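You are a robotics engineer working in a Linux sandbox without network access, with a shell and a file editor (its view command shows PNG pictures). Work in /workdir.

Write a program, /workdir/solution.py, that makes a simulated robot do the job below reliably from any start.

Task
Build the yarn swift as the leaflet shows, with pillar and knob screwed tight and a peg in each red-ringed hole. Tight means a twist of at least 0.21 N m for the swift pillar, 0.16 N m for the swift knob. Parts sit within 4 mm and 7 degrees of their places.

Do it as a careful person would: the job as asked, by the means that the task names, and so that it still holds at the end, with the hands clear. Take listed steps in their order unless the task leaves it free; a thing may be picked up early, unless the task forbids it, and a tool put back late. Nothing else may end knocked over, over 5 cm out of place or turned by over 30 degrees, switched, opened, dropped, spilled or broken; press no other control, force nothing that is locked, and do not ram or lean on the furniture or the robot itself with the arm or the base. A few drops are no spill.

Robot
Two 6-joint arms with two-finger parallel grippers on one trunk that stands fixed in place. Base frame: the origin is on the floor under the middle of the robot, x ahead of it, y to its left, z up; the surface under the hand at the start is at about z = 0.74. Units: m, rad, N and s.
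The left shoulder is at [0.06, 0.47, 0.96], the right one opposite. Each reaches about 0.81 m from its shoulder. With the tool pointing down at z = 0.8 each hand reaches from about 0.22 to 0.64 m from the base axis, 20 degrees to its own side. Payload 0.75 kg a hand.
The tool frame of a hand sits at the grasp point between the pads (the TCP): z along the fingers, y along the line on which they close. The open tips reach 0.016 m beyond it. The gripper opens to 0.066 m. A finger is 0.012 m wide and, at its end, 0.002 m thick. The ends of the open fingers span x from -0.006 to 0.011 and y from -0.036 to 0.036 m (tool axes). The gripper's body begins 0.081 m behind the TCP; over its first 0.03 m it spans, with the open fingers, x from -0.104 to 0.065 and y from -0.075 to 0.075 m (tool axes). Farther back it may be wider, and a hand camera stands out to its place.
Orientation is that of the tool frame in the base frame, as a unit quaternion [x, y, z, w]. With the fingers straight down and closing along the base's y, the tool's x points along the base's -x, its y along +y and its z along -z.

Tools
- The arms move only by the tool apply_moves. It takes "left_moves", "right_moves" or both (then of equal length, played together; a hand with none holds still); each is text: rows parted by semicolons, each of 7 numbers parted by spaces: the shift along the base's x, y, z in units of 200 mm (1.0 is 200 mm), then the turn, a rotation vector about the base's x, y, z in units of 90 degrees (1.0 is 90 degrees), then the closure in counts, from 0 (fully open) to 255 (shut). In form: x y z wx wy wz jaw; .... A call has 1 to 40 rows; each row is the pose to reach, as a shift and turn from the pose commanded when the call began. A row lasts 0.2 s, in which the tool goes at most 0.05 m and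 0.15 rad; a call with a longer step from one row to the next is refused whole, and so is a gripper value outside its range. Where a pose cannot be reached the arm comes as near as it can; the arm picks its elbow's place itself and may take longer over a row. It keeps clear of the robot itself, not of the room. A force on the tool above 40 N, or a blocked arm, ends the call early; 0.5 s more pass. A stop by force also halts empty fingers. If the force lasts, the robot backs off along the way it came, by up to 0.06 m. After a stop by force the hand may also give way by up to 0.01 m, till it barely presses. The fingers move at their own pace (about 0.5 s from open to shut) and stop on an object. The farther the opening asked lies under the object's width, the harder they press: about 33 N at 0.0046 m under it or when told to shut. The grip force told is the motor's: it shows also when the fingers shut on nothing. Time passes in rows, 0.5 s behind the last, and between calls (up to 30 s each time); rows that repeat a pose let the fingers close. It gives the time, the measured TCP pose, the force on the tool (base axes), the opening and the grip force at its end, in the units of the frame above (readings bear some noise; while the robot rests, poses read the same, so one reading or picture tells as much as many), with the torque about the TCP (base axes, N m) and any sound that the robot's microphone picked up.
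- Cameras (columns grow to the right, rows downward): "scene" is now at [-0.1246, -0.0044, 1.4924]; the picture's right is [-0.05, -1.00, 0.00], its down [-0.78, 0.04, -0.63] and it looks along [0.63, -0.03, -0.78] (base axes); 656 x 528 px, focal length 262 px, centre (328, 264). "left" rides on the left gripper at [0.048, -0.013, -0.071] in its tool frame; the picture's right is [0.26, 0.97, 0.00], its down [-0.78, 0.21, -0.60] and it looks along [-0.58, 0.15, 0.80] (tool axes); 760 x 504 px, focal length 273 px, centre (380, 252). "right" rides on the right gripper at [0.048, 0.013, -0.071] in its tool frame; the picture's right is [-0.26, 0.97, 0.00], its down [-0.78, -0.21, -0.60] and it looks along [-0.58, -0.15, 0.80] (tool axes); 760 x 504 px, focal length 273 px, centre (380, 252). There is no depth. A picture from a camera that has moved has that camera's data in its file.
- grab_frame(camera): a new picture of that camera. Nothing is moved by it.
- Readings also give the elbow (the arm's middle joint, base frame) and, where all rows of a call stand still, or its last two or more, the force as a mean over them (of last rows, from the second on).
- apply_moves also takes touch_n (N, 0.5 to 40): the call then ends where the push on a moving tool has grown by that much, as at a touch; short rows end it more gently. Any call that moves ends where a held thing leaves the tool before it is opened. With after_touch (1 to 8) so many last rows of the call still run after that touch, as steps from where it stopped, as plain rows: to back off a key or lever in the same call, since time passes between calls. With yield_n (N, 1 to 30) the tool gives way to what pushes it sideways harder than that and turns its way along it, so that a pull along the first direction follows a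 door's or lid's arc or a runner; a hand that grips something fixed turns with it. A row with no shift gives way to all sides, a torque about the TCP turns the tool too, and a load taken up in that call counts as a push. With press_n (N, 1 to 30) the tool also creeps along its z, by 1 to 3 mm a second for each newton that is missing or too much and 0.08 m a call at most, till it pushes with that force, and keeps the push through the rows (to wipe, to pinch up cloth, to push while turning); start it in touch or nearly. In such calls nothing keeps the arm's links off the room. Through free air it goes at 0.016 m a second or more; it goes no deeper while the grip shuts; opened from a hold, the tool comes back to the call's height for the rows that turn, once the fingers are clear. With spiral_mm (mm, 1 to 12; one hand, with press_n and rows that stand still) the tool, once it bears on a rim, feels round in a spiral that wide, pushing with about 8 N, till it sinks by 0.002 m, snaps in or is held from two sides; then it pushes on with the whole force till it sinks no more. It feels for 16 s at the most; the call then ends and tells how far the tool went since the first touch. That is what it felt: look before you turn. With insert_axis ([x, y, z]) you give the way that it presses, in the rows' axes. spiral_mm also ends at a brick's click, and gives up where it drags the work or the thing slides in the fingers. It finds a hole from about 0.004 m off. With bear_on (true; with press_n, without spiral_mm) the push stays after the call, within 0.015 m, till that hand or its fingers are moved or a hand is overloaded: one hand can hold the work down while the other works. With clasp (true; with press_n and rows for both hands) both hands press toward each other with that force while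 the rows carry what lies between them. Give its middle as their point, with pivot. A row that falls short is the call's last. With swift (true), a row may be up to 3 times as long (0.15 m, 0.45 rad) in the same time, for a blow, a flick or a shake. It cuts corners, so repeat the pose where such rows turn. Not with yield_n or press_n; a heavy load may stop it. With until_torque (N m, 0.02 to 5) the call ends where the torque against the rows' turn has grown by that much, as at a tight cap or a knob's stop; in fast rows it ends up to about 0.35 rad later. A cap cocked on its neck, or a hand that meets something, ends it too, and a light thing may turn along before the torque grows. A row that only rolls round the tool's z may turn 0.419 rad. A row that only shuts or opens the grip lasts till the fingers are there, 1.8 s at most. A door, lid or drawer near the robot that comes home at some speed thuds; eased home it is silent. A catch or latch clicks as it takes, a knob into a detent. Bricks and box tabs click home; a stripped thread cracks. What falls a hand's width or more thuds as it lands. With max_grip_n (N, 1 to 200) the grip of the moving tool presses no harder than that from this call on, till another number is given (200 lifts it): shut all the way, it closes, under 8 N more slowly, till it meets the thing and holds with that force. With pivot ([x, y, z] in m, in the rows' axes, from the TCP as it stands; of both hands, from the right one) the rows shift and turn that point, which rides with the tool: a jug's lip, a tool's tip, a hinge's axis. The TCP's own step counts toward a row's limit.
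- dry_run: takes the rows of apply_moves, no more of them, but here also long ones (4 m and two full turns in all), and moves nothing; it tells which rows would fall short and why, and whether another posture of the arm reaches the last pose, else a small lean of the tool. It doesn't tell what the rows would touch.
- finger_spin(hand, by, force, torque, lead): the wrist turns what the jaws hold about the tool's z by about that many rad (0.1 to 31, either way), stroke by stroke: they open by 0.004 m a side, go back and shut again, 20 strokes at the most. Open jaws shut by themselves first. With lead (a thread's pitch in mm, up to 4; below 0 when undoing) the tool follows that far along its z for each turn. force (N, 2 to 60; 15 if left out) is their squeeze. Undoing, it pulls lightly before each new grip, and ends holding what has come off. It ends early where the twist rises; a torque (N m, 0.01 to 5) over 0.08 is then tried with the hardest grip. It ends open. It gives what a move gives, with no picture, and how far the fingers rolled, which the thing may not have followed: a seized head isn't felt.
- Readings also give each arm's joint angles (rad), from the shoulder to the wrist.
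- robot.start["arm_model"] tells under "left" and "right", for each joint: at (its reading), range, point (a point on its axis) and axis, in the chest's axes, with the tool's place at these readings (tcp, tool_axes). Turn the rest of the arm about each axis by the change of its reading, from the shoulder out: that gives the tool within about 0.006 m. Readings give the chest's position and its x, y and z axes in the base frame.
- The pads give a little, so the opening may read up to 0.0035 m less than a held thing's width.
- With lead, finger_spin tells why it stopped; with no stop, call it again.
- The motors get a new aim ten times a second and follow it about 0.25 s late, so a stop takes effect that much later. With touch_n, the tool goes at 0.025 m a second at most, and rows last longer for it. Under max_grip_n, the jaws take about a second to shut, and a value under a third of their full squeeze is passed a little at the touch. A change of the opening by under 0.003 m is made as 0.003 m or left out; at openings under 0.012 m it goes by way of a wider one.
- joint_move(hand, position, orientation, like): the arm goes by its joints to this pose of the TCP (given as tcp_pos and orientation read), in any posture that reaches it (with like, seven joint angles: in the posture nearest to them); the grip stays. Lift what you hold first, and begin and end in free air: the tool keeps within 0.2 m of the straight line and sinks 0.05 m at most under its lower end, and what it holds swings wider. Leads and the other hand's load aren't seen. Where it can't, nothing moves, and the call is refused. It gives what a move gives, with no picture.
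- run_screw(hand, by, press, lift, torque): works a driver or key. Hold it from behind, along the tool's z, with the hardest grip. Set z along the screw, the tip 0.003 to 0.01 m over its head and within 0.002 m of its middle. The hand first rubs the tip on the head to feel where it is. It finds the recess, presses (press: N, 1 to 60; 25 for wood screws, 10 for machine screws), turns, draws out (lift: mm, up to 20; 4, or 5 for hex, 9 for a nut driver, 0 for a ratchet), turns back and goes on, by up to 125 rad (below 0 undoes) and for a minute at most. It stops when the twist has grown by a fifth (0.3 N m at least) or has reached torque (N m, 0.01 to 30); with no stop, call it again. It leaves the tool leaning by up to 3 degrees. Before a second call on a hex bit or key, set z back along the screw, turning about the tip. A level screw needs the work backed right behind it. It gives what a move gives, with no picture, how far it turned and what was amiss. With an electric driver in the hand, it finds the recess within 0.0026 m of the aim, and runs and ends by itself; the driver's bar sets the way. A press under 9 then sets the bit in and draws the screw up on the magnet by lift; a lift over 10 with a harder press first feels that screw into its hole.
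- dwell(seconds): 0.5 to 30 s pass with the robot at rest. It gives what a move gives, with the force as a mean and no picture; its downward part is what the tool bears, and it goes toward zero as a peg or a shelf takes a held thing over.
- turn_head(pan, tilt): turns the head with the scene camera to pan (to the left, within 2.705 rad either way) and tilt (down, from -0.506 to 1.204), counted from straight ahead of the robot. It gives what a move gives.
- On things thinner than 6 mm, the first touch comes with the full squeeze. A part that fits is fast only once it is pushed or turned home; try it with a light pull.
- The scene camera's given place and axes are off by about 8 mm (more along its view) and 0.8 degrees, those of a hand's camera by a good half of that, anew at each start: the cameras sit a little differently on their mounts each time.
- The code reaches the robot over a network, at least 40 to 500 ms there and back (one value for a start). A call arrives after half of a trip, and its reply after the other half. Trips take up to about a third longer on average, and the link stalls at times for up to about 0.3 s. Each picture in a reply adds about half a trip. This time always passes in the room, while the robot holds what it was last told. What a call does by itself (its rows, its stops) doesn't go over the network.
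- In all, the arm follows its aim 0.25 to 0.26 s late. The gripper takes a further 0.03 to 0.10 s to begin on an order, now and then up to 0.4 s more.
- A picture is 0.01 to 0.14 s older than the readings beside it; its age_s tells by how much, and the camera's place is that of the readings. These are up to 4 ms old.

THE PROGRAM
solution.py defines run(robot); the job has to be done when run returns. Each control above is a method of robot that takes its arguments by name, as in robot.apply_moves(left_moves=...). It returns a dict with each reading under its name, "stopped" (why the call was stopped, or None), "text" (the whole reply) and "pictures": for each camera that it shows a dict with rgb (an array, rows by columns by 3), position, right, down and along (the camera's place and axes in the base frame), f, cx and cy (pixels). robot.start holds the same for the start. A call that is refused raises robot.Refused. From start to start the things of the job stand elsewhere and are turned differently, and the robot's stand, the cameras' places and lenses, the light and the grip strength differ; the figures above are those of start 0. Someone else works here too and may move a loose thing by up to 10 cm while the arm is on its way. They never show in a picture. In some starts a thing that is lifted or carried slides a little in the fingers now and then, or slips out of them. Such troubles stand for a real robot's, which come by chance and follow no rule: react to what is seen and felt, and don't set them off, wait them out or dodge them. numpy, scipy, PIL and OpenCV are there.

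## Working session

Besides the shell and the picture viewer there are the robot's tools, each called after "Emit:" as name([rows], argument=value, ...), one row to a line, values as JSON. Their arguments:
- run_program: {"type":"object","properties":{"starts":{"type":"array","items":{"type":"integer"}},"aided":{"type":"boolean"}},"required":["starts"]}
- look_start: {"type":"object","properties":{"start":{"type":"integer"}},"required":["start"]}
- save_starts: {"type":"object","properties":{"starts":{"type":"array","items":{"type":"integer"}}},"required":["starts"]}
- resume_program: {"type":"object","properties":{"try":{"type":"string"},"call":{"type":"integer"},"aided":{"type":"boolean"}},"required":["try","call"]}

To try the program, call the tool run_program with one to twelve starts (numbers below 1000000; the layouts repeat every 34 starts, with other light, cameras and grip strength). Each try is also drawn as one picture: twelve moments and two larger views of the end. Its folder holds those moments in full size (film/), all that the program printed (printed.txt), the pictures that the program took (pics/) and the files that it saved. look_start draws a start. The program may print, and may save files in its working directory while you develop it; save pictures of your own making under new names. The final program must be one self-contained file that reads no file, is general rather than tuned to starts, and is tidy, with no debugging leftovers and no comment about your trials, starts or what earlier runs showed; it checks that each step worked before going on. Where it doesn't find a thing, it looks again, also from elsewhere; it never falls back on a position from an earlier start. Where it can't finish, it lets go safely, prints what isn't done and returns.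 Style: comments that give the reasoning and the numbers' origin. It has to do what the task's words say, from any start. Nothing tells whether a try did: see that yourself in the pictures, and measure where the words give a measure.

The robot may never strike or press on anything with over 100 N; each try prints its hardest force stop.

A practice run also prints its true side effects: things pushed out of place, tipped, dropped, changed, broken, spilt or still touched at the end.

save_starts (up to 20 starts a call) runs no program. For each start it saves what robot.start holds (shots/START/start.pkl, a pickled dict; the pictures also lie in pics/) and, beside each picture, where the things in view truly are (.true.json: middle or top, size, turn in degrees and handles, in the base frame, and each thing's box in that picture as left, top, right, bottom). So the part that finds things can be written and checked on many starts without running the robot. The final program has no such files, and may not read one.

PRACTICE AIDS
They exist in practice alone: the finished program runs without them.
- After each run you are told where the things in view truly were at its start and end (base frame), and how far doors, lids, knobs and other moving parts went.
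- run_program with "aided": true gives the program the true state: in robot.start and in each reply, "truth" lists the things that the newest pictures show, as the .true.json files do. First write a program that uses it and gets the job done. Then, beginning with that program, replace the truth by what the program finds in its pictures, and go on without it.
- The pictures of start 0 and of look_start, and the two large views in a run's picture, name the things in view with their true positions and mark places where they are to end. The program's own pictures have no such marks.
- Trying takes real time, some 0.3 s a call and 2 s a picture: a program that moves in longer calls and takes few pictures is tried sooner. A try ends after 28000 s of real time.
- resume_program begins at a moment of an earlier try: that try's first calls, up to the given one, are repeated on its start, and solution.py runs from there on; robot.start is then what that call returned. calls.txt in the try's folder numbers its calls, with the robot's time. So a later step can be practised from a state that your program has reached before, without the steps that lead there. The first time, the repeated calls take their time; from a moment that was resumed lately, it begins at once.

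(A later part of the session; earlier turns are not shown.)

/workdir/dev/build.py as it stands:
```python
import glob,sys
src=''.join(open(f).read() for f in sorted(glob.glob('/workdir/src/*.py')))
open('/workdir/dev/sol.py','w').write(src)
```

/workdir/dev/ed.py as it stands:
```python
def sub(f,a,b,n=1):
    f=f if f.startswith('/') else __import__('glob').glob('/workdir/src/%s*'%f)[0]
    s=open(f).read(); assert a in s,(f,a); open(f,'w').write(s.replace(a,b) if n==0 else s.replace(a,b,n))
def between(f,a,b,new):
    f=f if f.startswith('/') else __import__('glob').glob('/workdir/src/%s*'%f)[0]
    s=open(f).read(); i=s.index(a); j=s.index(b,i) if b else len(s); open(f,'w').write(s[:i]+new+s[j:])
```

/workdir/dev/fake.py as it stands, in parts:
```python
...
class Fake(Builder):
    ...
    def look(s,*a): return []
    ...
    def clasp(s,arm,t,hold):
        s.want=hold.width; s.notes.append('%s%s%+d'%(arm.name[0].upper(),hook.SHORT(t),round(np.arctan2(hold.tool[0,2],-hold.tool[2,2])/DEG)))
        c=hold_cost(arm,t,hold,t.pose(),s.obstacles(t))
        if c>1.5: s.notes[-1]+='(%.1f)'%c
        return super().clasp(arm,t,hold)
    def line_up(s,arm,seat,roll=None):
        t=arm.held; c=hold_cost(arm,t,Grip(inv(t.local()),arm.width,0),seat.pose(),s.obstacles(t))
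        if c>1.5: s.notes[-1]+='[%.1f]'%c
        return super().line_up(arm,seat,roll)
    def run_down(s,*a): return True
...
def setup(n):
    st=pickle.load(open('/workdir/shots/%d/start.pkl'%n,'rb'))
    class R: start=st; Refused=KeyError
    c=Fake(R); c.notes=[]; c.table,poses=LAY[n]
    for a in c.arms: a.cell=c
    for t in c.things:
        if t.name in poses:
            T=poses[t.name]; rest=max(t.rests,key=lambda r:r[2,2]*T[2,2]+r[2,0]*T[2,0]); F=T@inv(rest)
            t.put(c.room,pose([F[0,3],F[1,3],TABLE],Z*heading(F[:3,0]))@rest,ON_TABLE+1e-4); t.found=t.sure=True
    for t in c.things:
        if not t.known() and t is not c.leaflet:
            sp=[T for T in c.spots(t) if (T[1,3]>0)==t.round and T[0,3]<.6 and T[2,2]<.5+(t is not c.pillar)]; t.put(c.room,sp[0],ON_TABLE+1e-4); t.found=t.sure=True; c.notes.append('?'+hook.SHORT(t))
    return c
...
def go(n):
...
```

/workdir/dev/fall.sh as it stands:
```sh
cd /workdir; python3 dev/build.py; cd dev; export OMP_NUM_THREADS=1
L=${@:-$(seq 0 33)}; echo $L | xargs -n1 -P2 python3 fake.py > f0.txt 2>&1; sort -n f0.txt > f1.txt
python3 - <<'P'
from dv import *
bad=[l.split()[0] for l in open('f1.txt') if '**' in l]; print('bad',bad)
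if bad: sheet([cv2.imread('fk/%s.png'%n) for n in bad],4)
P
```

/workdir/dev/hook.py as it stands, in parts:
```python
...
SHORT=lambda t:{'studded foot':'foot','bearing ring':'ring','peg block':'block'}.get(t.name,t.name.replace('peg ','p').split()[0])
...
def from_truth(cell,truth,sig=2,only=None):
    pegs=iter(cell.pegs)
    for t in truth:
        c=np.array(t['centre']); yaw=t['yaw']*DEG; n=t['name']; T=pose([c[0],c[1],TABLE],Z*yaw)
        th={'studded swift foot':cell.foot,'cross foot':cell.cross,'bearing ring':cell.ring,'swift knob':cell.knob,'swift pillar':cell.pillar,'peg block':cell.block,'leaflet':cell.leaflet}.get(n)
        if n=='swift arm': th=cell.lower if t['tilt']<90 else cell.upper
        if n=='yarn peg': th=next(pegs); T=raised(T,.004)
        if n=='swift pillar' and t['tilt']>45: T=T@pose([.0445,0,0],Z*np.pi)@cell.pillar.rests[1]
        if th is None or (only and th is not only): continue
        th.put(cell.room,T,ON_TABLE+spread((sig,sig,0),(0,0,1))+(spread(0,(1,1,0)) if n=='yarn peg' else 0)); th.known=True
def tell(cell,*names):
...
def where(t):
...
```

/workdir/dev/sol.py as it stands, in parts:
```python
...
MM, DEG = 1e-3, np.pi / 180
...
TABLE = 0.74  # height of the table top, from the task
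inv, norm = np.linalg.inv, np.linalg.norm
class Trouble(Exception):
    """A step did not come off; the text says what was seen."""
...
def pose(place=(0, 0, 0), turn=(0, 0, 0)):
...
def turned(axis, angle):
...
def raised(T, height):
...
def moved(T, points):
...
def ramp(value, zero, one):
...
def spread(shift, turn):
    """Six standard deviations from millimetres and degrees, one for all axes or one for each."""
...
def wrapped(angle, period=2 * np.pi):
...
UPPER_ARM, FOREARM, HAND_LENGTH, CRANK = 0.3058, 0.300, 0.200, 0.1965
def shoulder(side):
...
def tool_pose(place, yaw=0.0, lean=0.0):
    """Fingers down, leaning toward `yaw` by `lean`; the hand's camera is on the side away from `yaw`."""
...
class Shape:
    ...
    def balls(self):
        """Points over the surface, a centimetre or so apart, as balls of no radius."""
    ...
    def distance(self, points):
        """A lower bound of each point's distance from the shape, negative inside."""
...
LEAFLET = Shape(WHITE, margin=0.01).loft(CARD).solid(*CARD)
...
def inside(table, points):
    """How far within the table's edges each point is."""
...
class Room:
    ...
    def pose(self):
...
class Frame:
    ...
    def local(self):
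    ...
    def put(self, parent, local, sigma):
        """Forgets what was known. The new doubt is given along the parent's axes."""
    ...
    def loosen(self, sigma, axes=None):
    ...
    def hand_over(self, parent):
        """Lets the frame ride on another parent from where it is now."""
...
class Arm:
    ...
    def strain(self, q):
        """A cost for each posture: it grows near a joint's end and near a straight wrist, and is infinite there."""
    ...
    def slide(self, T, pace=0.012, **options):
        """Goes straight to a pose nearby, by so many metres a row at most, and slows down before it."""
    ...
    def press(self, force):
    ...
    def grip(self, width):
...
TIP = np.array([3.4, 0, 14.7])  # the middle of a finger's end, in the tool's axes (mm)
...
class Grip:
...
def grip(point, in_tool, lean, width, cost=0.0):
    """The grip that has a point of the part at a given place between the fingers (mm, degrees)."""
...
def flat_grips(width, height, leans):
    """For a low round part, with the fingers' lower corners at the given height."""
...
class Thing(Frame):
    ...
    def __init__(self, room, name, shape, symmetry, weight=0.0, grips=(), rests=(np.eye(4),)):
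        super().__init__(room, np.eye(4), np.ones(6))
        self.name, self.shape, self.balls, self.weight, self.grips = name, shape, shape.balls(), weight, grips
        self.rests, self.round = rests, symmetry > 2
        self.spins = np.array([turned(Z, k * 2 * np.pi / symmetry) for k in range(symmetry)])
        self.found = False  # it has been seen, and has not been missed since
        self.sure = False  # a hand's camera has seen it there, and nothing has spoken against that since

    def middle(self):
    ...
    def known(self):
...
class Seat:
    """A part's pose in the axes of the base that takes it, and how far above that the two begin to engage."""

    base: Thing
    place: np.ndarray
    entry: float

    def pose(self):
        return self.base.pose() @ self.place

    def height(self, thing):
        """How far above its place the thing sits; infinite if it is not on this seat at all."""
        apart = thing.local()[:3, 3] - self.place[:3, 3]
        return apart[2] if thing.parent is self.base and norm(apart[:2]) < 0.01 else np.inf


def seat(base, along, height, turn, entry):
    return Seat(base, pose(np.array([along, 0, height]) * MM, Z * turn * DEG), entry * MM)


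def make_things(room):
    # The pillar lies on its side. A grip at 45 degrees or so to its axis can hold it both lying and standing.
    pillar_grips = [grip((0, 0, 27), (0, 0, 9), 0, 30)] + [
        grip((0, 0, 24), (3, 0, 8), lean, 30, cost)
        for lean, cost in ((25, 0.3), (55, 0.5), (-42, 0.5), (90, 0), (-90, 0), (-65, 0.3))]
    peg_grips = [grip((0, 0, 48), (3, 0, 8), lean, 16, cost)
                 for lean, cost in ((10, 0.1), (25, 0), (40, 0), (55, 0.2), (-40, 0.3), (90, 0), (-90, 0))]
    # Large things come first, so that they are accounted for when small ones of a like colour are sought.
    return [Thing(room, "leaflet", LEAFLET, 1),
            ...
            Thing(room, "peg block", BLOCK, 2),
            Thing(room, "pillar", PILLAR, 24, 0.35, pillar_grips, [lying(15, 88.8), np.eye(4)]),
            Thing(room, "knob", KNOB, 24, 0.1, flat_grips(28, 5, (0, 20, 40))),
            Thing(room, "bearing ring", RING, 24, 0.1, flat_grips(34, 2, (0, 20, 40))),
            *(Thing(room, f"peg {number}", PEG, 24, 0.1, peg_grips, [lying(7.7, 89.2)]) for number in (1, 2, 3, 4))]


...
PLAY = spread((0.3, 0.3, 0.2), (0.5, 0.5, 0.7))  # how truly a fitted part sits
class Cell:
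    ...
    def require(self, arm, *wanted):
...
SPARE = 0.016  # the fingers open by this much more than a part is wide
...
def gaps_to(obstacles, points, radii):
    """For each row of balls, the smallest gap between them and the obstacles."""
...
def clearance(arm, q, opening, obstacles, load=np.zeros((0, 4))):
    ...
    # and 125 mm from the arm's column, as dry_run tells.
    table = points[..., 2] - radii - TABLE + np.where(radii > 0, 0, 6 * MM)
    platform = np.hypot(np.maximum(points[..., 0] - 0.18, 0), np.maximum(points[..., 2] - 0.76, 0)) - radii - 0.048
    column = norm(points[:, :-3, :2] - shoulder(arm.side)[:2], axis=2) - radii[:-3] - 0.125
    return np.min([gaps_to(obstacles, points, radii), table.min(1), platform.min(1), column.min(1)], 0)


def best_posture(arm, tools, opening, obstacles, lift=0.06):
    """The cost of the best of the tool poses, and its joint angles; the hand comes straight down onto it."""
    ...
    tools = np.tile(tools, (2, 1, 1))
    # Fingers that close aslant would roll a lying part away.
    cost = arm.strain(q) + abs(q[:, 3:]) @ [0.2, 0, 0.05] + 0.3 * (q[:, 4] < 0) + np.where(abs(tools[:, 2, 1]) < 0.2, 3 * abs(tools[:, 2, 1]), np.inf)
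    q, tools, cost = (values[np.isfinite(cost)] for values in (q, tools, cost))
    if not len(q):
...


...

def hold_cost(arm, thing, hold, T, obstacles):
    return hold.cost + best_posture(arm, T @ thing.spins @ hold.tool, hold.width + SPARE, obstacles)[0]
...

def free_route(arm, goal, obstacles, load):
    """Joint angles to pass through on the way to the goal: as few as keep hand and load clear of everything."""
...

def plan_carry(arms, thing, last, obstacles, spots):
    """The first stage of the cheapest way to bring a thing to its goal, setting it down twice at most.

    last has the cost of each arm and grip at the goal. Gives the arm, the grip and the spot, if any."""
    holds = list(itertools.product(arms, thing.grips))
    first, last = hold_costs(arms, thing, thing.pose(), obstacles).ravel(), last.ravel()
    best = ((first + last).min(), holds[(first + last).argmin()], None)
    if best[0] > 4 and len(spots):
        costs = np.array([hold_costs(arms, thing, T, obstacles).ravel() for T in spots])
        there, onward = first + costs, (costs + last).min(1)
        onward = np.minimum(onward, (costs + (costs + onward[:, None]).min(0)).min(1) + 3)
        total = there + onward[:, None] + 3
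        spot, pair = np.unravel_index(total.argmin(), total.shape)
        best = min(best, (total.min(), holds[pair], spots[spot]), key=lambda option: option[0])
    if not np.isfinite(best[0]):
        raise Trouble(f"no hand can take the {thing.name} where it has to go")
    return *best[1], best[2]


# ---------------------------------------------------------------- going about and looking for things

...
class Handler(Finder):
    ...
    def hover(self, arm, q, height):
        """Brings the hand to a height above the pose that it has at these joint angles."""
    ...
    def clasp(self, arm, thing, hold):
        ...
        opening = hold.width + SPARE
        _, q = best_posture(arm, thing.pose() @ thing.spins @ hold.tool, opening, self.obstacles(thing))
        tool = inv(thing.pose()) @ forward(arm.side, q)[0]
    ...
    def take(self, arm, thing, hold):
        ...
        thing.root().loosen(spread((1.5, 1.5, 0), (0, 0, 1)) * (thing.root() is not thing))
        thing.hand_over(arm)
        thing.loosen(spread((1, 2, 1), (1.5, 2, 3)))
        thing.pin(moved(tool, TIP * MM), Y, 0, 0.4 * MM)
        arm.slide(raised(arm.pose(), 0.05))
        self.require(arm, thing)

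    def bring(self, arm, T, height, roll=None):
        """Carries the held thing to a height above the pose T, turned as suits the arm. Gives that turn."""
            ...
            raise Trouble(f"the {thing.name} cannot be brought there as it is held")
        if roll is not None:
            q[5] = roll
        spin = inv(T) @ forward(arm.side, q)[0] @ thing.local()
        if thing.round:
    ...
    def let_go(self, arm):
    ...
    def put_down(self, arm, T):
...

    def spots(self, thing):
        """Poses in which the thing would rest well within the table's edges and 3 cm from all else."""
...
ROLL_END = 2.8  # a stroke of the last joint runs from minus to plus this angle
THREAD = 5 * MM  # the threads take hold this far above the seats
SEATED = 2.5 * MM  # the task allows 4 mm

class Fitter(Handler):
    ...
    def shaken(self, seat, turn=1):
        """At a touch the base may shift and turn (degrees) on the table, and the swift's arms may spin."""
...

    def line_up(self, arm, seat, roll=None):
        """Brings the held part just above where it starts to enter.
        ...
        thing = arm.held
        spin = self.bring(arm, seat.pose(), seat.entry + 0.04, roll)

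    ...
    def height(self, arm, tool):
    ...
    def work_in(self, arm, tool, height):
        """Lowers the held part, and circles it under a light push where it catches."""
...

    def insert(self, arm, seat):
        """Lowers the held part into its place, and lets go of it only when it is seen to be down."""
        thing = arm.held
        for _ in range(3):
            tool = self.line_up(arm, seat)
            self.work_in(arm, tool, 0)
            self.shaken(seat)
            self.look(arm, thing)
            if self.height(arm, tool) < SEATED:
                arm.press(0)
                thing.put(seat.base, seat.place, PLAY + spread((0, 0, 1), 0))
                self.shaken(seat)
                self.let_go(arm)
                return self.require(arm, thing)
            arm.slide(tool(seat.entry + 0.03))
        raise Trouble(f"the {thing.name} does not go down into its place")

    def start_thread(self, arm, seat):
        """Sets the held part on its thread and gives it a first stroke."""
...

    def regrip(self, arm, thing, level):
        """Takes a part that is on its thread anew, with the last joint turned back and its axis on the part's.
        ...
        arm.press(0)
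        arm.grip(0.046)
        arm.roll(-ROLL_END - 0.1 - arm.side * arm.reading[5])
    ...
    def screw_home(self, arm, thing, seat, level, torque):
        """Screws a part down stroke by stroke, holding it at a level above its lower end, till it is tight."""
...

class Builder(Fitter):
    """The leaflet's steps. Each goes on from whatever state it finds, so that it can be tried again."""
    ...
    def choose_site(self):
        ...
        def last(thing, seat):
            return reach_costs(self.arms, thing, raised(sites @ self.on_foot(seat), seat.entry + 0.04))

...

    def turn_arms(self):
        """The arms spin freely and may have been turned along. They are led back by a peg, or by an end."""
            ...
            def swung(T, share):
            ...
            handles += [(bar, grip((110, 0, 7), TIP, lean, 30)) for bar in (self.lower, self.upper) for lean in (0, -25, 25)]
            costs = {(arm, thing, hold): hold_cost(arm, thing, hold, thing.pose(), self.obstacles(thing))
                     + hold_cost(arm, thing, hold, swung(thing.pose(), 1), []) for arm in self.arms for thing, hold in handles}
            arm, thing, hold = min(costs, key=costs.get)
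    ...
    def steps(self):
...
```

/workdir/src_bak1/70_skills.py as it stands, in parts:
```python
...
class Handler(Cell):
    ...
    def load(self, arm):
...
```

View /workdir/dev/t.png

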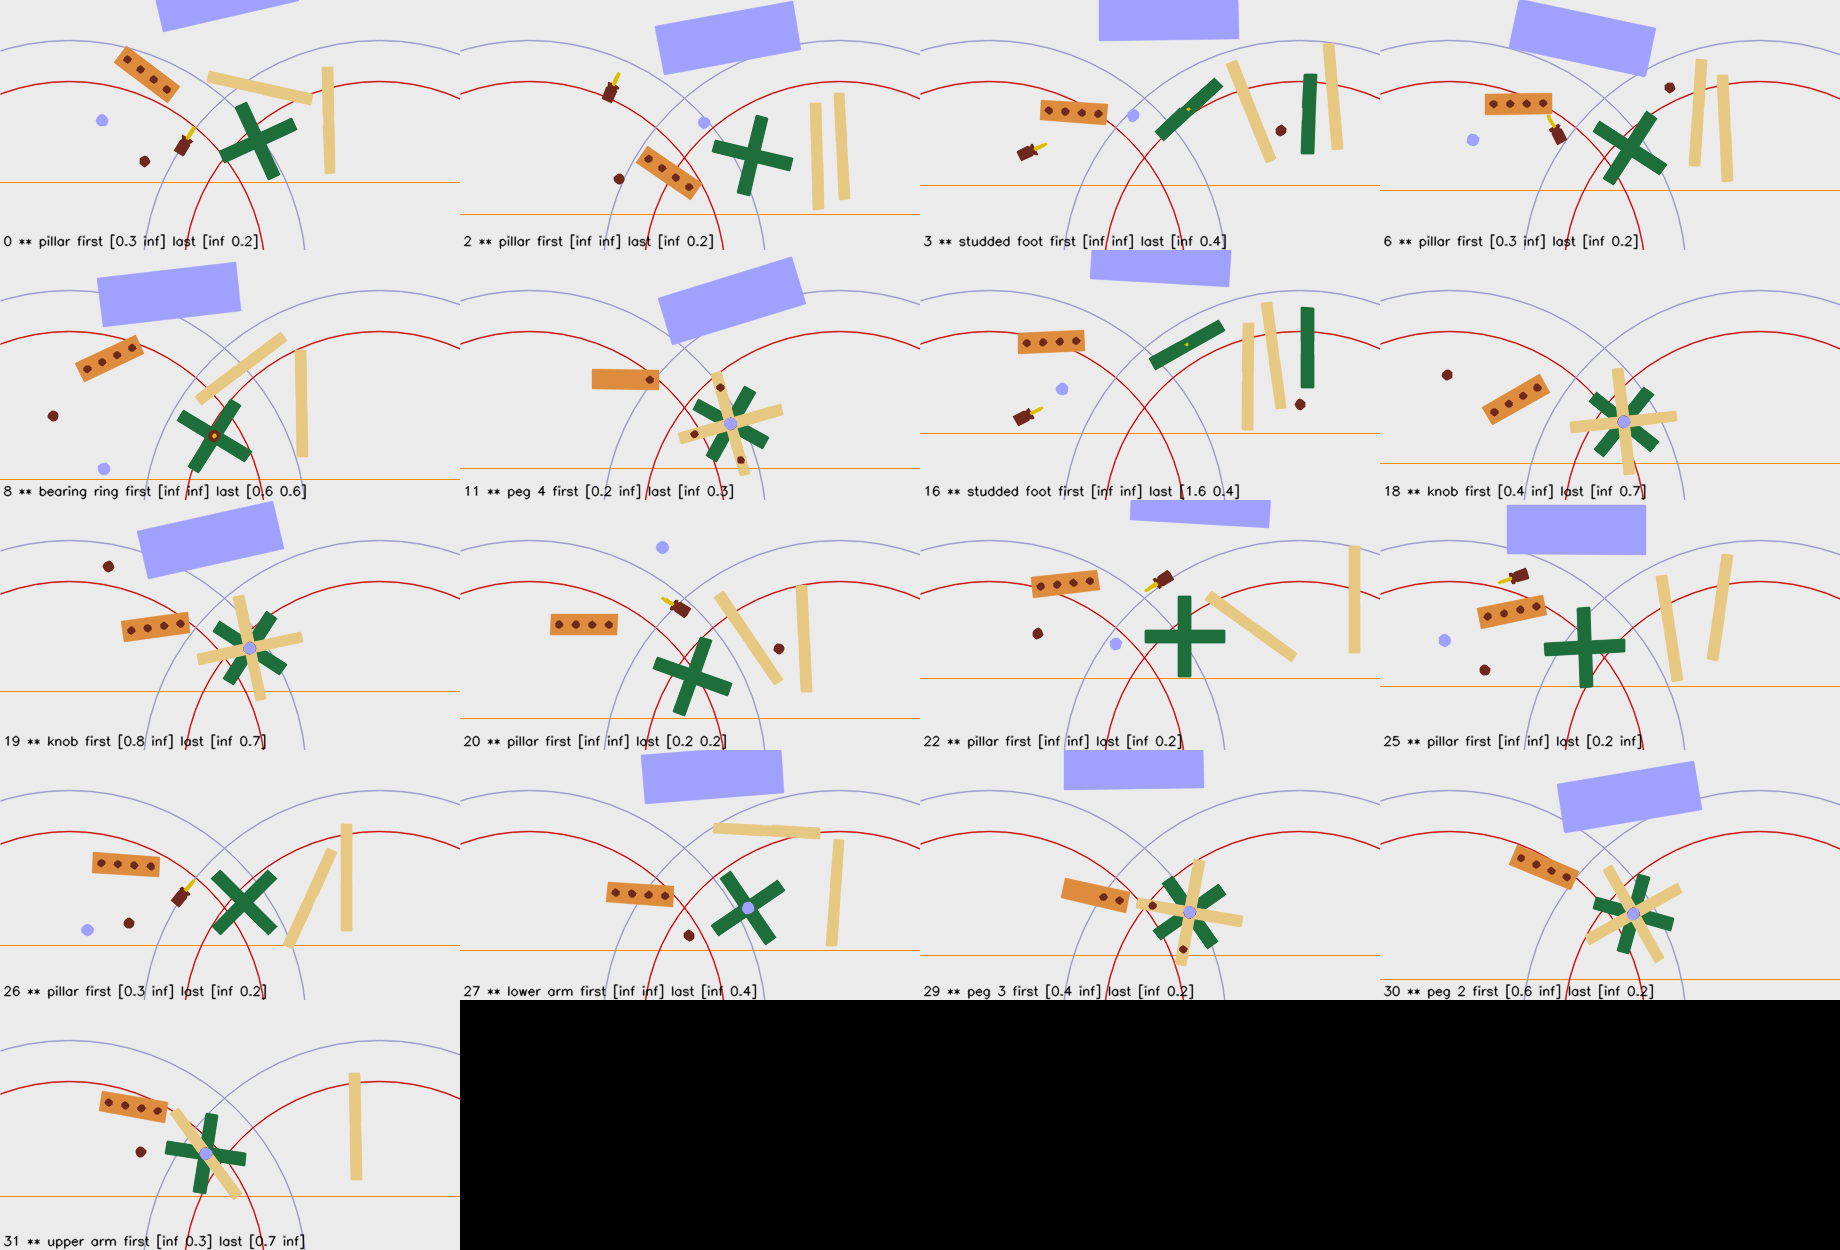

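```bash
cd /workdir; export OMP_NUM_THREADS=1; cat > /tmp/e.py <<'E'
import sys; sys.path.insert(0,'/workdir/dev')
from ed import *
# grips
sub('45','''        self.spins = np.array([turned(Z, k * 2 * np.pi / symmetry) for k in range(symmetry)])
''','''        self.spins = self.approaches = np.array([turned(Z, k * 2 * np.pi / symmetry) for k in range(symmetry)])
        if symmetry == 2:
            # A bar that lies across the way, just out of reach, can be taken aslant. It rolls square as the fingers shut.
            slants = [pose(Z * 9 * MM, X * angle * DEG) @ pose(-Z * 7 * MM) for angle in (-16, -9, 9, 16)]
            self.approaches = np.vstack([self.spins] + [slant @ self.spins for slant in slants])
''')
between('45','''    pillar_grips = ''','''    peg_grips''','''    pillar_grips = [grip((0, 0, 27), (0, 0, 9), 0, 30, 0.2)] + [
        grip((0, 0, 24), (3, 0, 8), lean, 30, cost)
        for lean, cost in ((25, 0.2), (42, 0.3), (55, 0.3), (-42, 0.5), (90, 0), (-90, 0), (-65, 0.3), (-115, 0.4), (-132, 0.7))]
    # Lying far away and across the way, it can only be taken by its two faces, beside the rod.
    pillar_grips += [Grip(pose(Z * 25 * MM, X * sign * np.pi / 2) @ pose(-(TIP + 6.5 * Z) * MM), 50 * MM, 1.5) for sign in (-1, 1)]
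''')
sub('45','flat_grips(28, 5, (0, 20, 40))','flat_grips(28, 5, (0, 20, 35, 50))')
sub('45','flat_grips(34, 2, (0, 20, 40))','flat_grips(34, 2, (0, 20, 35, 50))')
sub('45','''    base: Thing
    place: np.ndarray
    entry: float
''','''    base: object
    place: np.ndarray
    entry: float = 0.0
    thread: float = 0.0  # a part that is screwed on rests this high till it is turned
''')
sub('45','''def seat(base, along, height, turn, entry):
    return Seat(base, pose(np.array([along, 0, height]) * MM, Z * turn * DEG), entry * MM)''','''def seat(base, along, height, turn, entry, thread=0):
    return Seat(base, pose(np.array([along, 0, height]) * MM, Z * turn * DEG), entry * MM, thread * MM)''')
# planner
sub('60','''    table = points[..., 2] - radii - TABLE + np.where(radii > 0, 0, 6 * MM)
''','''    table = points[..., 2] - radii - TABLE
    table += 6 * MM * ((radii == 0) & (table > 0))
''')
sub('60','''    # Fingers that close aslant would roll a lying part away.
    cost = arm.strain(q) + abs(q[:, 3:]) @ [0.2, 0, 0.05] + 0.3 * (q[:, 4] < 0) + np.where(abs(tools[:, 2, 1]) < 0.2, 3 * abs(tools[:, 2, 1]), np.inf)
''','''    # A nearly straight elbow leaves no room for corrections, and fingers that close aslant roll a lying part away.
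    slant = abs(tools[:, 2, 1])
    cost = (arm.strain(q) + abs(q[:, 3:]) @ [0.2, 0, 0.05] + 0.3 * (q[:, 4] < 0) + ramp(q[:, 2] - CRANK, 0.8, 0.25) ** 2
            + np.where(slant < 0.3, 8 * slant, np.inf))
''')
between('60','def hold_cost(','def free_route','''def hold_cost(arm, hold, poses, obstacles):
    """The cost of a grip at the best of several poses of the part, which are alike to the eye."""
    return hold.cost + best_posture(arm, poses @ hold.tool, hold.width + SPARE, obstacles)[0]


def hold_costs(arms, thing, poses, obstacles):
    """The same by arm and by grip."""
    return np.array([[hold_cost(arm, hold, poses, obstacles) for hold in thing.grips] for arm in arms])


def carry_cost(first, last):
    """The cost of a carry from those at both its ends: in one grip, with a new grip, or by both hands in turn."""
    first, last = np.minimum(first, 20), np.minimum(last, 20)
    return min((first + last).min(), (first.min(1) + last.min(1)).min() + 2, first.min() + last.min() + 5)


''')
between('60','def plan_carry',None,'''def plan_carry(arms, thing, last, obstacles, spots):
    """The first stage of the cheapest way to bring a thing to its goal, setting it down twice at most.

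    last has the cost of each arm and grip at the goal. Gives the arm, the grip and the spot, if any."""
    holds = list(itertools.product(arms, thing.grips))
    first, last = hold_costs(arms, thing, thing.pose() @ thing.approaches, obstacles).ravel(), last.ravel()
    best = ((first + last).min(), holds[(first + last).argmin()], None)
    if best[0] > 5 and spots:
        costs = np.array([extra + hold_costs(arms, thing, spot.pose() @ thing.spins, obstacles).ravel() for spot, extra in spots])
        there, onward = first + costs, (costs + last).min(1)
        onward = np.minimum(onward, (costs + (costs + onward[:, None]).min(0)).min(1) + 3)
        total = there + onward[:, None] + 3
        spot, pair = np.unravel_index(total.argmin(), total.shape)
        best = min(best, (total.min(), holds[pair], spots[spot][0]), key=lambda option: option[0])
    if not np.isfinite(best[0]):
        raise Trouble(f"no hand can take the {thing.name} where it has to go")
    return *best[1], best[2]


''')
sub('70','thing.pose() @ thing.spins @ hold.tool, opening','thing.pose() @ thing.approaches @ hold.tool, opening')
sub('70','''        thing.hand_over(arm)
''','''        thing.hand_over(arm)
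        if not thing.round:
            slant = wrapped(np.arctan2(tool[2, 1], tool[1, 1]), np.pi)
            thing.rest = thing.rest @ turned(X, slant)
            thing.loosen(spread((10 * abs(slant), 0, 10 * abs(slant)), 5 * abs(slant)))
''')
sub('70','def bring(self, arm, T, height, roll=None):','def bring(self, arm, T, height):')
sub('70','''        if roll is not None:
            q[5] = roll
''','')
between('70','    def spots(',None,'\n')
sub('75','''THREAD = 5 * MM  # the threads take hold this far above the seats
''','')
sub('75','def line_up(self, arm, seat, roll=None):','def line_up(self, arm, seat):')
sub('75','seat.entry + 0.04, roll)','seat.entry + 0.04)')
between('75','    def insert(','    def regrip(','''    def insert(self, arm, seat):
        """Lowers the held part into its place, or onto its thread, and lets go of it only when it is seen to be down."""
        thing = arm.held
        for _ in range(3):
            tool = self.line_up(arm, seat)
            self.work_in(arm, tool, seat.thread)
            self.shaken(seat)
            self.look(arm, thing)
            if self.height(arm, tool) < seat.thread + SEATED:
                arm.press(0)
                thing.put(seat.base, raised(seat.place, seat.thread), PLAY + spread((0, 0, 1), 0))
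                self.shaken(seat)
                self.let_go(arm)
                return self.require(arm, thing)
            arm.slide(tool(seat.entry + 0.03))
        raise Trouble(f"the {thing.name} does not go down into its place")

''')
between('80','class Builder','    def turn_arms','''class Porter(Fitter):
    """Gets parts to where they are wanted, by way of other places if one grip or one hand is not enough."""

    def __init__(self, robot):
        super().__init__(robot)
        # As the leaflet's view from above shows, the arms lie midway between the feet.
        self.seats = {self.cross: seat(self.foot, 0, 0, 90, 23), self.pillar: seat(self.foot, 0, 22, 0, 12, 5),
                      self.ring: seat(self.pillar, 0, 50, 0, 39.5), self.lower: seat(self.pillar, 0, 59, 45, 30.5),
                      self.upper: seat(self.lower, 0, 0, 90, 21.5), self.knob: seat(self.pillar, 0, 78, 0, 12, 5)}
        self.holes = [seat(bar, along, 2.2, 0, 15.8) for bar in (self.lower, self.upper) for along in (-114, 114)]
        self.site = None

    def vacant(self, seats):
        return [seat for seat in seats if all(seat.height(peg) > SEATED for peg in self.pegs)]

    def spots(self, thing):
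        """Places where the thing can be set down for a while, each with a cost.

        They lie well within the table's edges and 3 cm from all else, most of them where both hands reach."""
        places = zip(self.random.uniform(0.27, 0.66, 2000), self.random.normal(0, 0.25, 2000), self.random.uniform(0, 7, 2000))
        poses = np.array([pose((x, y, TABLE), Z * yaw) @ thing.rests[k % len(thing.rests)] for k, (x, y, yaw) in enumerate(places)])
        points = moved(poses, thing.balls[:, :3])
        free = (gaps_to(self.obstacles(thing), points, thing.balls[:, 3]) > 0.03) & (inside(self.table, points).min(1) > 0.04)
        if thing in self.pegs:  # a peg that is laid down may roll
            return [(seat, 0) for seat in self.vacant(self.sockets + self.holes)] + [(Seat(self.room, T), 3) for T in poses[free]]
        return [(Seat(self.room, T), 0) for T in poses[free]]

    def set_down(self, arm, spot):
        return self.put_down(arm, spot.place) if spot.base is self.room else self.insert(arm, spot)

    def costs_at(self, thing, T):
        return hold_costs(self.arms, thing, T @ thing.spins, self.obstacles(thing))

    def fetch(self, thing, last):
        """Gets the thing into a hand and a grip whose cost at the goal is low."""
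        for _ in range(4):
            arm, hold, spot = plan_carry(self.arms, thing, last, self.obstacles(thing), self.spots(thing)[:120])
            self.take(arm, thing, hold)
            if spot is None:
                return arm
            self.set_down(arm, spot)
        raise Trouble(f"the {thing.name} could not be got into a fitting grip")

    def carry(self, thing, seat):
        self.set_down(self.fetch(thing, self.costs_at(thing, seat.pose())), seat)

    def put_away(self, arm):
        """Gets rid of the held thing on a spot nearby, clear of where the swift is built."""
        thing = arm.held
        hold, obstacles, costs = Grip(inv(thing.local()), arm.width, 0), self.obstacles(thing), {}
        for spot, extra in self.spots(thing)[:400]:
            from_hub = norm(moved(spot.pose(), thing.balls[:, :3])[:, :2] - self.site[:2, 3], axis=1).min()
            if from_hub > (0.19 if thing.round else 0.16) or thing is self.foot:
                way = norm(spot.pose()[:3, 3] - thing.middle())
                costs[spot] = extra + 2 * way + hold_cost(arm, hold, spot.pose() @ thing.spins, obstacles)
        if not np.isfinite(list(costs.values())).any():
            raise Trouble(f"there is no place to put down the {thing.name}")
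        self.set_down(arm, min(costs, key=costs.get))


class Builder(Porter):
    """The leaflet's steps. Each goes on from whatever state it finds, so that it can be tried again."""

    def on_foot(self, seat):
        return seat.place if seat.base is self.foot else self.on_foot(self.seats[seat.base]) @ seat.place

    def in_the_way(self, thing, sites):
        """For each site of the swift, whether a loose part lies where the feet go. The knob has to stay clear of the arms too."""
        feet = np.vstack([self.foot.balls[:, :3], moved(self.seats[self.cross].place, self.cross.balls[:, :3])])
        gaps = gaps_to([(thing.shape, thing.pose())], moved(sites, feet), np.zeros(len(feet)))
        return (gaps < 0.025) | (thing is self.knob) & (norm(sites[:, :2, 3] - thing.middle()[:2], axis=1) < 0.18)

    def choose_site(self):
        """The pose of the studded foot for which the whole job costs least. It may be the one that it has."""
        trials = np.random.default_rng(0).uniform((0.28, -0.3, 0), (0.6, 0.3, np.pi), (6000, 3))
        sites = np.array([self.foot.pose()] + [pose((x, y, TABLE), Z * yaw) for x, y, yaw in trials])
        hubs = sites[:, :3, 3]
        # The arms sweep 0.16 m about the hub, the hand needs some more beside the pegs, and the feet are 0.12 m long.
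        from_pegs = np.min([norm(hubs - socket.pose()[:3, 3], axis=1) for socket in self.sockets], 0)
        cost = 20 * ramp(from_pegs, 0.19, 0.16) + ramp(from_pegs, 0.26, 0.19) + 20 * ramp(inside(self.table, hubs), 0.125, 0.085)
        if self.leaflet.known():
            cost += 20 * ramp(LEAFLET.distance(moved(inv(self.leaflet.pose()), hubs + 0.09 * Z)), 0.18, 0.14)
        # To screw, a hand has to stand upright over the hub, which it can do up to 0.59 m from its shoulder.
        reach = np.array([norm((hubs - shoulder(arm.side))[:, :2], axis=1) for arm in self.arms])
        cost += 20 * ramp(reach.min(0), 0.565, 0.595) + 1.5 * sum(self.in_the_way(thing, sites) for thing in self.seats)
        # The sites that look best so far are put to the full planner.
        chosen = np.r_[0, 1 + np.argsort((cost + 6 * ramp(reach.max(0), 0.6, 0.85))[1:])[:50]]
        fixed = self.obstacles(self.foot, *self.seats)
        first = {thing: hold_costs(self.arms, thing, thing.pose() @ thing.approaches, []) for thing in self.things if thing.grips}

        def last(thing, T):
            return hold_costs(self.arms, thing, T @ thing.spins, fixed)

        def effort(k):
            total = cost[k] + (k and 1.5 + carry_cost(first[self.foot], last(self.foot, sites[k])))
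            total += sum(carry_cost(first[thing], last(thing, sites[k] @ self.on_foot(seat))) for thing, seat in self.seats.items())
            ends = [last(self.pegs[0], sites[k] @ self.on_foot(hole)) for hole in self.holes]
            return total + pair_off([first[peg] for peg in self.pegs], ends)[0] / 2

        return sites[min(chosen, key=effort)]

    def cross_feet(self):
        """Makes room where the hands can work, lays the studded foot there and the cross foot over it."""
        if self.cross.parent is not self.foot:
            self.site = self.choose_site()
            for thing in self.seats:
                if self.in_the_way(thing, self.site[None])[0]:
                    self.put_away(self.fetch(thing, np.zeros((2, len(thing.grips)))))
            if abs(self.site - self.foot.pose()).max() > 0.01:
                self.carry(self.foot, Seat(self.room, self.site))
        self.slip_on(self.cross)

    def slip_on(self, thing, seat=None):
        seat = seat or self.seats[thing]
        if seat.height(thing) > seat.thread + SEATED:
            self.carry(thing, seat)
        if seat.height(thing) > seat.thread + SEATED:
            raise Trouble(f"the {thing.name} is not down in its place")

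    def screw_on(self, thing, level, torque):
        """Either hand may set the part on its thread, however it holds it. The hand that can stand upright there screws."""
        self.slip_on(thing)
        tools = thing.pose() @ thing.spins @ tool_pose(level * Z)
        postures = {arm: best_posture(arm, tools, SCREW_OPENING, self.obstacles(thing), 0.03) for arm in self.arms}
        arm = min(postures, key=lambda arm: postures[arm][0])
        if postures[arm][1] is None:
            raise Trouble(f"no hand can get at the {thing.name} from above")
        self.hover(arm, postures[arm][1], 0.03)
        self.screw_home(arm, thing, self.seats[thing], level, torque)
        self.require(arm, self.foot, thing)

    def plant_pegs(self):
        """The holes that are hardest to reach come first, as a peg that stands is in the way of a leaning hand."""
        while holes := self.vacant(self.holes):
            pegs = [peg for peg in self.pegs if all(hole.height(peg) > SEATED for hole in self.holes)]
            first = [self.costs_at(peg, peg.pose()) for peg in pegs]
            last = [self.costs_at(pegs[0], hole.pose()) for hole in holes]
            order = pair_off(first, last)[1]

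            def urgency(k):
                arm = self.arms[first[k].min(1).argmin()]
                return (np.isfinite(first[k]).any(), pegs[k].parent is not self.block,
                        norm(holes[order[k]].pose()[:3, 3] - shoulder(arm.side)))

            k = max(range(len(pegs)), key=urgency)
            self.slip_on(pegs[k], holes[order[k]])

''')
sub('80','''            costs = {(arm, thing, hold): hold_cost(arm, thing, hold, thing.pose(), self.obstacles(thing))
                     + hold_cost(arm, thing, hold, swung(thing.pose(), 1), []) for arm in self.arms for thing, hold in handles}''',
'''            costs = {(arm, thing, hold): hold_cost(arm, hold, thing.pose() @ thing.spins, self.obstacles(thing))
                     + hold_cost(arm, hold, swung(thing.pose(), 1) @ thing.spins, []) for arm in self.arms for thing, hold in handles}''')
sub('60','def free_route','''def pair_off(first, last):
    """The cheapest way to share out parts that are alike among goals: its cost, and the goal of each part."""
    costs = np.array([[carry_cost(start, end) for end in last] for start in first])
    return min((costs[range(len(first)), order].sum(), order) for order in itertools.permutations(range(len(last))))


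def free_route''')
sub('75','SEATED = ','SCREW_OPENING = 0.046\nSEATED = ')
sub('75','arm.grip(0.046)','arm.grip(SCREW_OPENING)')
F='/workdir/dev/fake.py'
sub(F,"hold_cost(arm,t,hold,t.pose(),s.obstacles(t))","hold_cost(arm,hold,t.pose()@t.approaches,s.obstacles(t))")
sub(F,"def line_up(s,arm,seat,roll=None):","def line_up(s,arm,seat):"); sub(F,"line_up(arm,seat,roll)","line_up(arm,seat)")
sub(F,"hold_cost(arm,t,Grip(inv(t.local()),arm.width,0),seat.pose(),s.obstacles(t))","hold_cost(arm,Grip(inv(t.local()),arm.width,0),seat.pose()@t.spins,s.obstacles(t))")
sub(F,"for T in c.spots(t) if","for T in (x.place for x,_ in c.spots(t)) if")
sub(F,"if c>1.5","if c>2.2",0)
sub(F,"hook.SHORT(t),round(np.arctan2(hold.tool[0,2],-hold.tool[2,2])/DEG)))","hook.SHORT(t),999 if hold.width>.045 else round(np.arctan2(hold.tool[0,2],-hold.tool[2,2])/DEG)))")
sub(F,"        return super().clasp(arm,t,hold)","""        T=super().clasp(arm,t,hold); sl=abs(arm.pose()[2,1])
        if sl>.1: s.notes[-1]+='~%d'%(np.arcsin(sl)/DEG)
        return T""")
sub(F,"""    for t in c.things:
        if not t.known() and t is not c.leaflet:""","""    for f in glob.glob('/workdir/shots/%d/pics/*.true.json'%n):
        tr=json.load(open(f)); tr=tr if isinstance(tr,list) else tr.get('things',[])
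        hook.from_truth(c,[x for x in tr if x['name'] not in('yarn peg','leaflet')])
    for t in c.things:
        if not t.known() and t is not c.leaflet:""")
H='/workdir/dev/hook.py'
sub(H,'th.known=True','th.found=th.sure=True')
E
python3 /tmp/e.py; time bash dev/fall.sh; cat dev/f1.txt
```

```text
bad ['3', '16', '25']
0 17s hub [ 0.49 -0.09] -> [ 0.48 -0.1 ] Rfoot+0 Rcross+0 Lpillar+42 Lring+35 Rlower-25(2.7)~9 Rupper+0 Lknob+35 Lp3+40 Rp3+25 Lp1+40 Rp1+25 Lp2+25 Lp4+25
1 23s hub [0.5  0.06] -> [ 0.38 -0.  ] Rpillar-90 Lfoot+0 Rcross+0 Rpillar+90 Rpillar+55 Lring+0 Rlower+0 Rupper+0 Lknob+0 Lp4+40 Lp1+25 Lp3+25 Lp2+10
2 23s hub [ 0.42 -0.22] -> [ 0.42 -0.22] Rcross+0 Lpillar+25 Rpillar+25 Rring+20 Rlower+0 Rupper+0 Lknob+0 Rknob+20 Rp2+10 Rp3+10 Rp4+25 Lp1+40
3 14s hub [ 0.57 -0.14] -> [ 0.47 -0.09] Rknob+0 Rfoot+0~9 Rcross+0 Lpillar+42 ** bearing ring first [inf inf] last [1.5 0.6]
4 20s hub [0.42 0.01] -> [ 0.36 -0.01] Lfoot+0 Rcross+0 Lpillar+25 Lring+0 Rlower+0 Rupper+0 Lknob+0 Lp1+40 Lp2+25 Lp4+25 Lp3+10
5 20s hub [ 0.39 -0.01] -> [ 0.36 -0.01] Rfoot+0 Rcross+0 Lpillar+0 Lring+0 Rlower+0 Rupper+0 Lknob+0 Lp4+40 Lp1+25 Lp2+25 Lp3+10
6 18s hub [ 0.48 -0.14] -> [ 0.45 -0.06] Lknob+20 Rfoot+0 Rcross+0 Lpillar+25 Lring+35 Rlower+0 Rupper+0 Lknob+35 Lp2+10 Rp2+25 Lp4+40 Lp3+25 Lp1+25
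7 16s hub [ 0.41 -0.1 ] -> [ 0.41 -0.1 ] Rcross+0 Lpillar+55 Lring+35 Rlower+0 Rupper+0 Lknob+35 Lp1+55 Lp2+55 Lp4+25 Lp3+25
8 18s hub [0.46 0.18] -> [0.34 0.01] Lfoot+0 Rcross+0 Lpillar+0 Lring+0 Llower+40 Rupper+0 Lknob+0 Lp4+40 Lp1+25 Lp2+25 Lp3+25
9 19s hub [0.44 0.08] -> [0.36 0.  ] Rlower+0 Lfoot+0 Rcross+0 Lpillar+0 Lring+0 Rlower+0 Rupper+0 Lknob+0 Lp4+40 Lp3+40 Lp2+25 Lp1+25
10 20s hub [ 0.41 -0.06] -> [ 0.41 -0.06] Rcross+0 Lpillar+25 Lring+20 Rlower+0 Rupper+0 Lknob+20 Lp1+55 Lp4+40 Lp3+25 Lp2+25
11 18s hub [ 0.46 -0.13] -> [ 0.38 -0.09] Rfoot+0 Rcross+0 Rpillar+55 Lring+35 Rlower+0 Rupper+0 Lknob+20 Lp1+55 Lp4+40 Lp2+25 Lp3+25
12 16s hub [ 0.44 -0.06] -> [ 0.36 -0.03] ?ring Rfoot+0 Rcross+0 Lpillar+55 Lring+0 Rlower+0 Rupper+0 Lknob+20 Lp4+40 Lp1+25 Lp2+25 Lp3+25
13 19s hub [ 0.5  -0.01] -> [ 0.41 -0.06] ?pillar Rknob+0 Rfoot+20 Rcross+0 Lpillar-90 Lpillar+55 Lring+20 Rlower+0 Rupper+0 Rknob+0 Lp4+55 Lp3+40 Lp2+25 Lp1+25
14 17s hub [ 0.42 -0.05] -> [0.37 0.01] ?lower ?upper Lknob+20 Rfoot+0 Rcross+0 Rpillar+55 Lring+0 Rlower-25 Rupper+0 Lknob+20 Lp4+25 Lp3+25 Lp2+25 Lp1+25
15 19s hub [ 0.45 -0.11] -> [ 0.38 -0.04] Lpillar+0 Rfoot+0 Rcross+0 Lpillar+25 Lring+35 Rlower+0 Rupper+0 Lknob+20 Lp1+40 Lp2+40 Lp4+25 Lp3+25
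16 11s hub [ 0.62 -0.12] -> [ 0.62 -0.12] Rknob+0 ** studded foot first [inf inf] last [inf 0.5]
17 24s hub [ 0.5  -0.15] -> [ 0.38 -0.15] Rpillar-90 Rfoot+0 Rcross+0 Rpillar+90 Rpillar+55 Rring+20 Rlower+0 Rupper+0 Rknob+35 Lp3+55 Lp2+10 Rp2+25 Lp4+40 Lp1+25
18 21s hub [ 0.56 -0.  ] -> [ 0.38 -0.06] ?pillar ?ring Rlower+0 Lfoot+20(2.3)~9 Rcross+0 Lpillar+90 Lpillar+55 Lring+20 Rlower+0 Rupper+0 Lknob+20 Lp3+55 Lp4+40 Lp1+25 Lp2+25
19 18s hub [ 0.5  -0.14] -> [ 0.45 -0.11] Rfoot+0 Rcross+0 Lpillar+42 Rring+20 Rlower+0 Rupper+0 Lknob+35 Lp3+10 Rp3+25 Lp1+55 Lp2+40 Lp4+25
20 19s hub [0.36 0.14] -> [ 0.37 -0.02] Rknob+0 Lfoot+0 Rcross+0 Rpillar+42 Lring+20 Rlower+0 Rupper+0 Rknob+0 Lp4+40 Lp3+25 Lp2+25 Lp1+10
21 17s hub [ 0.49 -0.04] -> [0.36 0.  ] Rlower+0 Rfoot+0 Rcross+0 Lpillar+0 Lring+0 Rlower+0 Rupper+0 Lknob+0 Lp4+55 Lp3+40 Lp1+25 Lp2+25
22 19s hub [ 0.42 -0.17] -> [ 0.49 -0.12] ?lower ?upper Rupper+20 Rfoot+0 Rcross+20 Rpillar+999(3.0) Rpillar+55 Rring+35 Rlower+0 Rupper+20 Lknob+50 Lp3+25 Rp3+25 Lp4+55 Lp1+55 Lp2+25
23 18s hub [ 0.54 -0.12] -> [ 0.38 -0.  ] Rlower+0 Rfoot+0 Rcross+0 Lpillar+55 Lring+0 Rlower+0 Rupper+0 Lknob+35 Lp1+40 Lp2+25 Lp3+25 Lp4+10
24 19s hub [ 0.49 -0.16] -> [ 0.37 -0.03] Rlower+0 Rfoot+0 Rcross+0 Lpillar+25 Rring+0 Rlower+0 Rupper+0 Lknob+20 Lp4+40 Lp3+25 Lp2+25 Lp1+25
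25 14s hub [0.55 0.1 ] -> [ 0.46 -0.07] Rlower+0 Lfoot+20 Rcross+0 ** pillar first [inf inf] last [0.8 0.4]
26 18s hub [ 0.47 -0.03] -> [ 0.44 -0.05] Lfoot+20 Rcross+0 Lpillar+90 Lpillar+55 Lring+20 Rlower+0 Rupper+0 Lknob+20 Lp4+55 Lp1+40 Lp2+25 Lp3+25
27 18s hub [ 0.42 -0.25] -> [ 0.47 -0.14] ?pillar Rfoot+0 Rcross+0 Lpillar+90 Lpillar+55 Rring+20 Rlower+20(2.3)~9 Rupper+0 Rknob+0 Rp3+40(2.8) Rp4+25 Lp2+40 Lp1+40
28 19s hub [ 0.49 -0.2 ] -> [ 0.34 -0.11] Rknob+20 Rfoot+0 Rcross+0 Lpillar+25 Lring+20 Rlower+0 Rupper+0 Lknob+50(2.5) Lp2+55 Lp1+25 Lp3+10 Lp4+55
29 15s hub [ 0.49 -0.16] -> [ 0.41 -0.16] Rfoot+0 Rcross+0 Rpillar+0 Lring+50 Rlower+0 Rupper+0 Lknob+50 Rp3+40(2.4) Rp4+40 Lp2+25 Lp1+25
30 17s hub [ 0.4 -0.1] -> [ 0.4 -0.1] Rcross+0 Rpillar+25 Rring+0 Rlower+0 Rupper+0 Lknob+35 Rp1+55(2.7) Lp4+40 Lp2+40 Lp3+25
31 14s hub [0.5  0.06] -> [ 0.43 -0.04] Rlower+0 Lfoot+20 Rcross+0 Lpillar+55 Lring+20 Rlower+0 Rupper+0 Lknob+20 Lp1+55 Lp2+40 Lp4+25 Lp3+25
32 18s hub [ 0.49 -0.03] -> [ 0.45 -0.11] ?lower Rlower+20 Rfoot+0 Rcross+0 Rpillar-42(2.2) Lring+35 Rlower+0 Rupper+0 Lknob+35(2.2) Rp4+40 Lp1+55 Lp3+40 Lp2+25
33 19s hub [ 0.46 -0.08] -> [ 0.36 -0.01] Rfoot+0 Rcross+0 Lpillar+0 Lring+20 Rlower+0 Rupper+0 Lknob+0 Lp4+40 Lp1+25 Lp3+25 Lp2+10
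real	5m18.552s
user	10m19.517s
sys	0m7.645s
```

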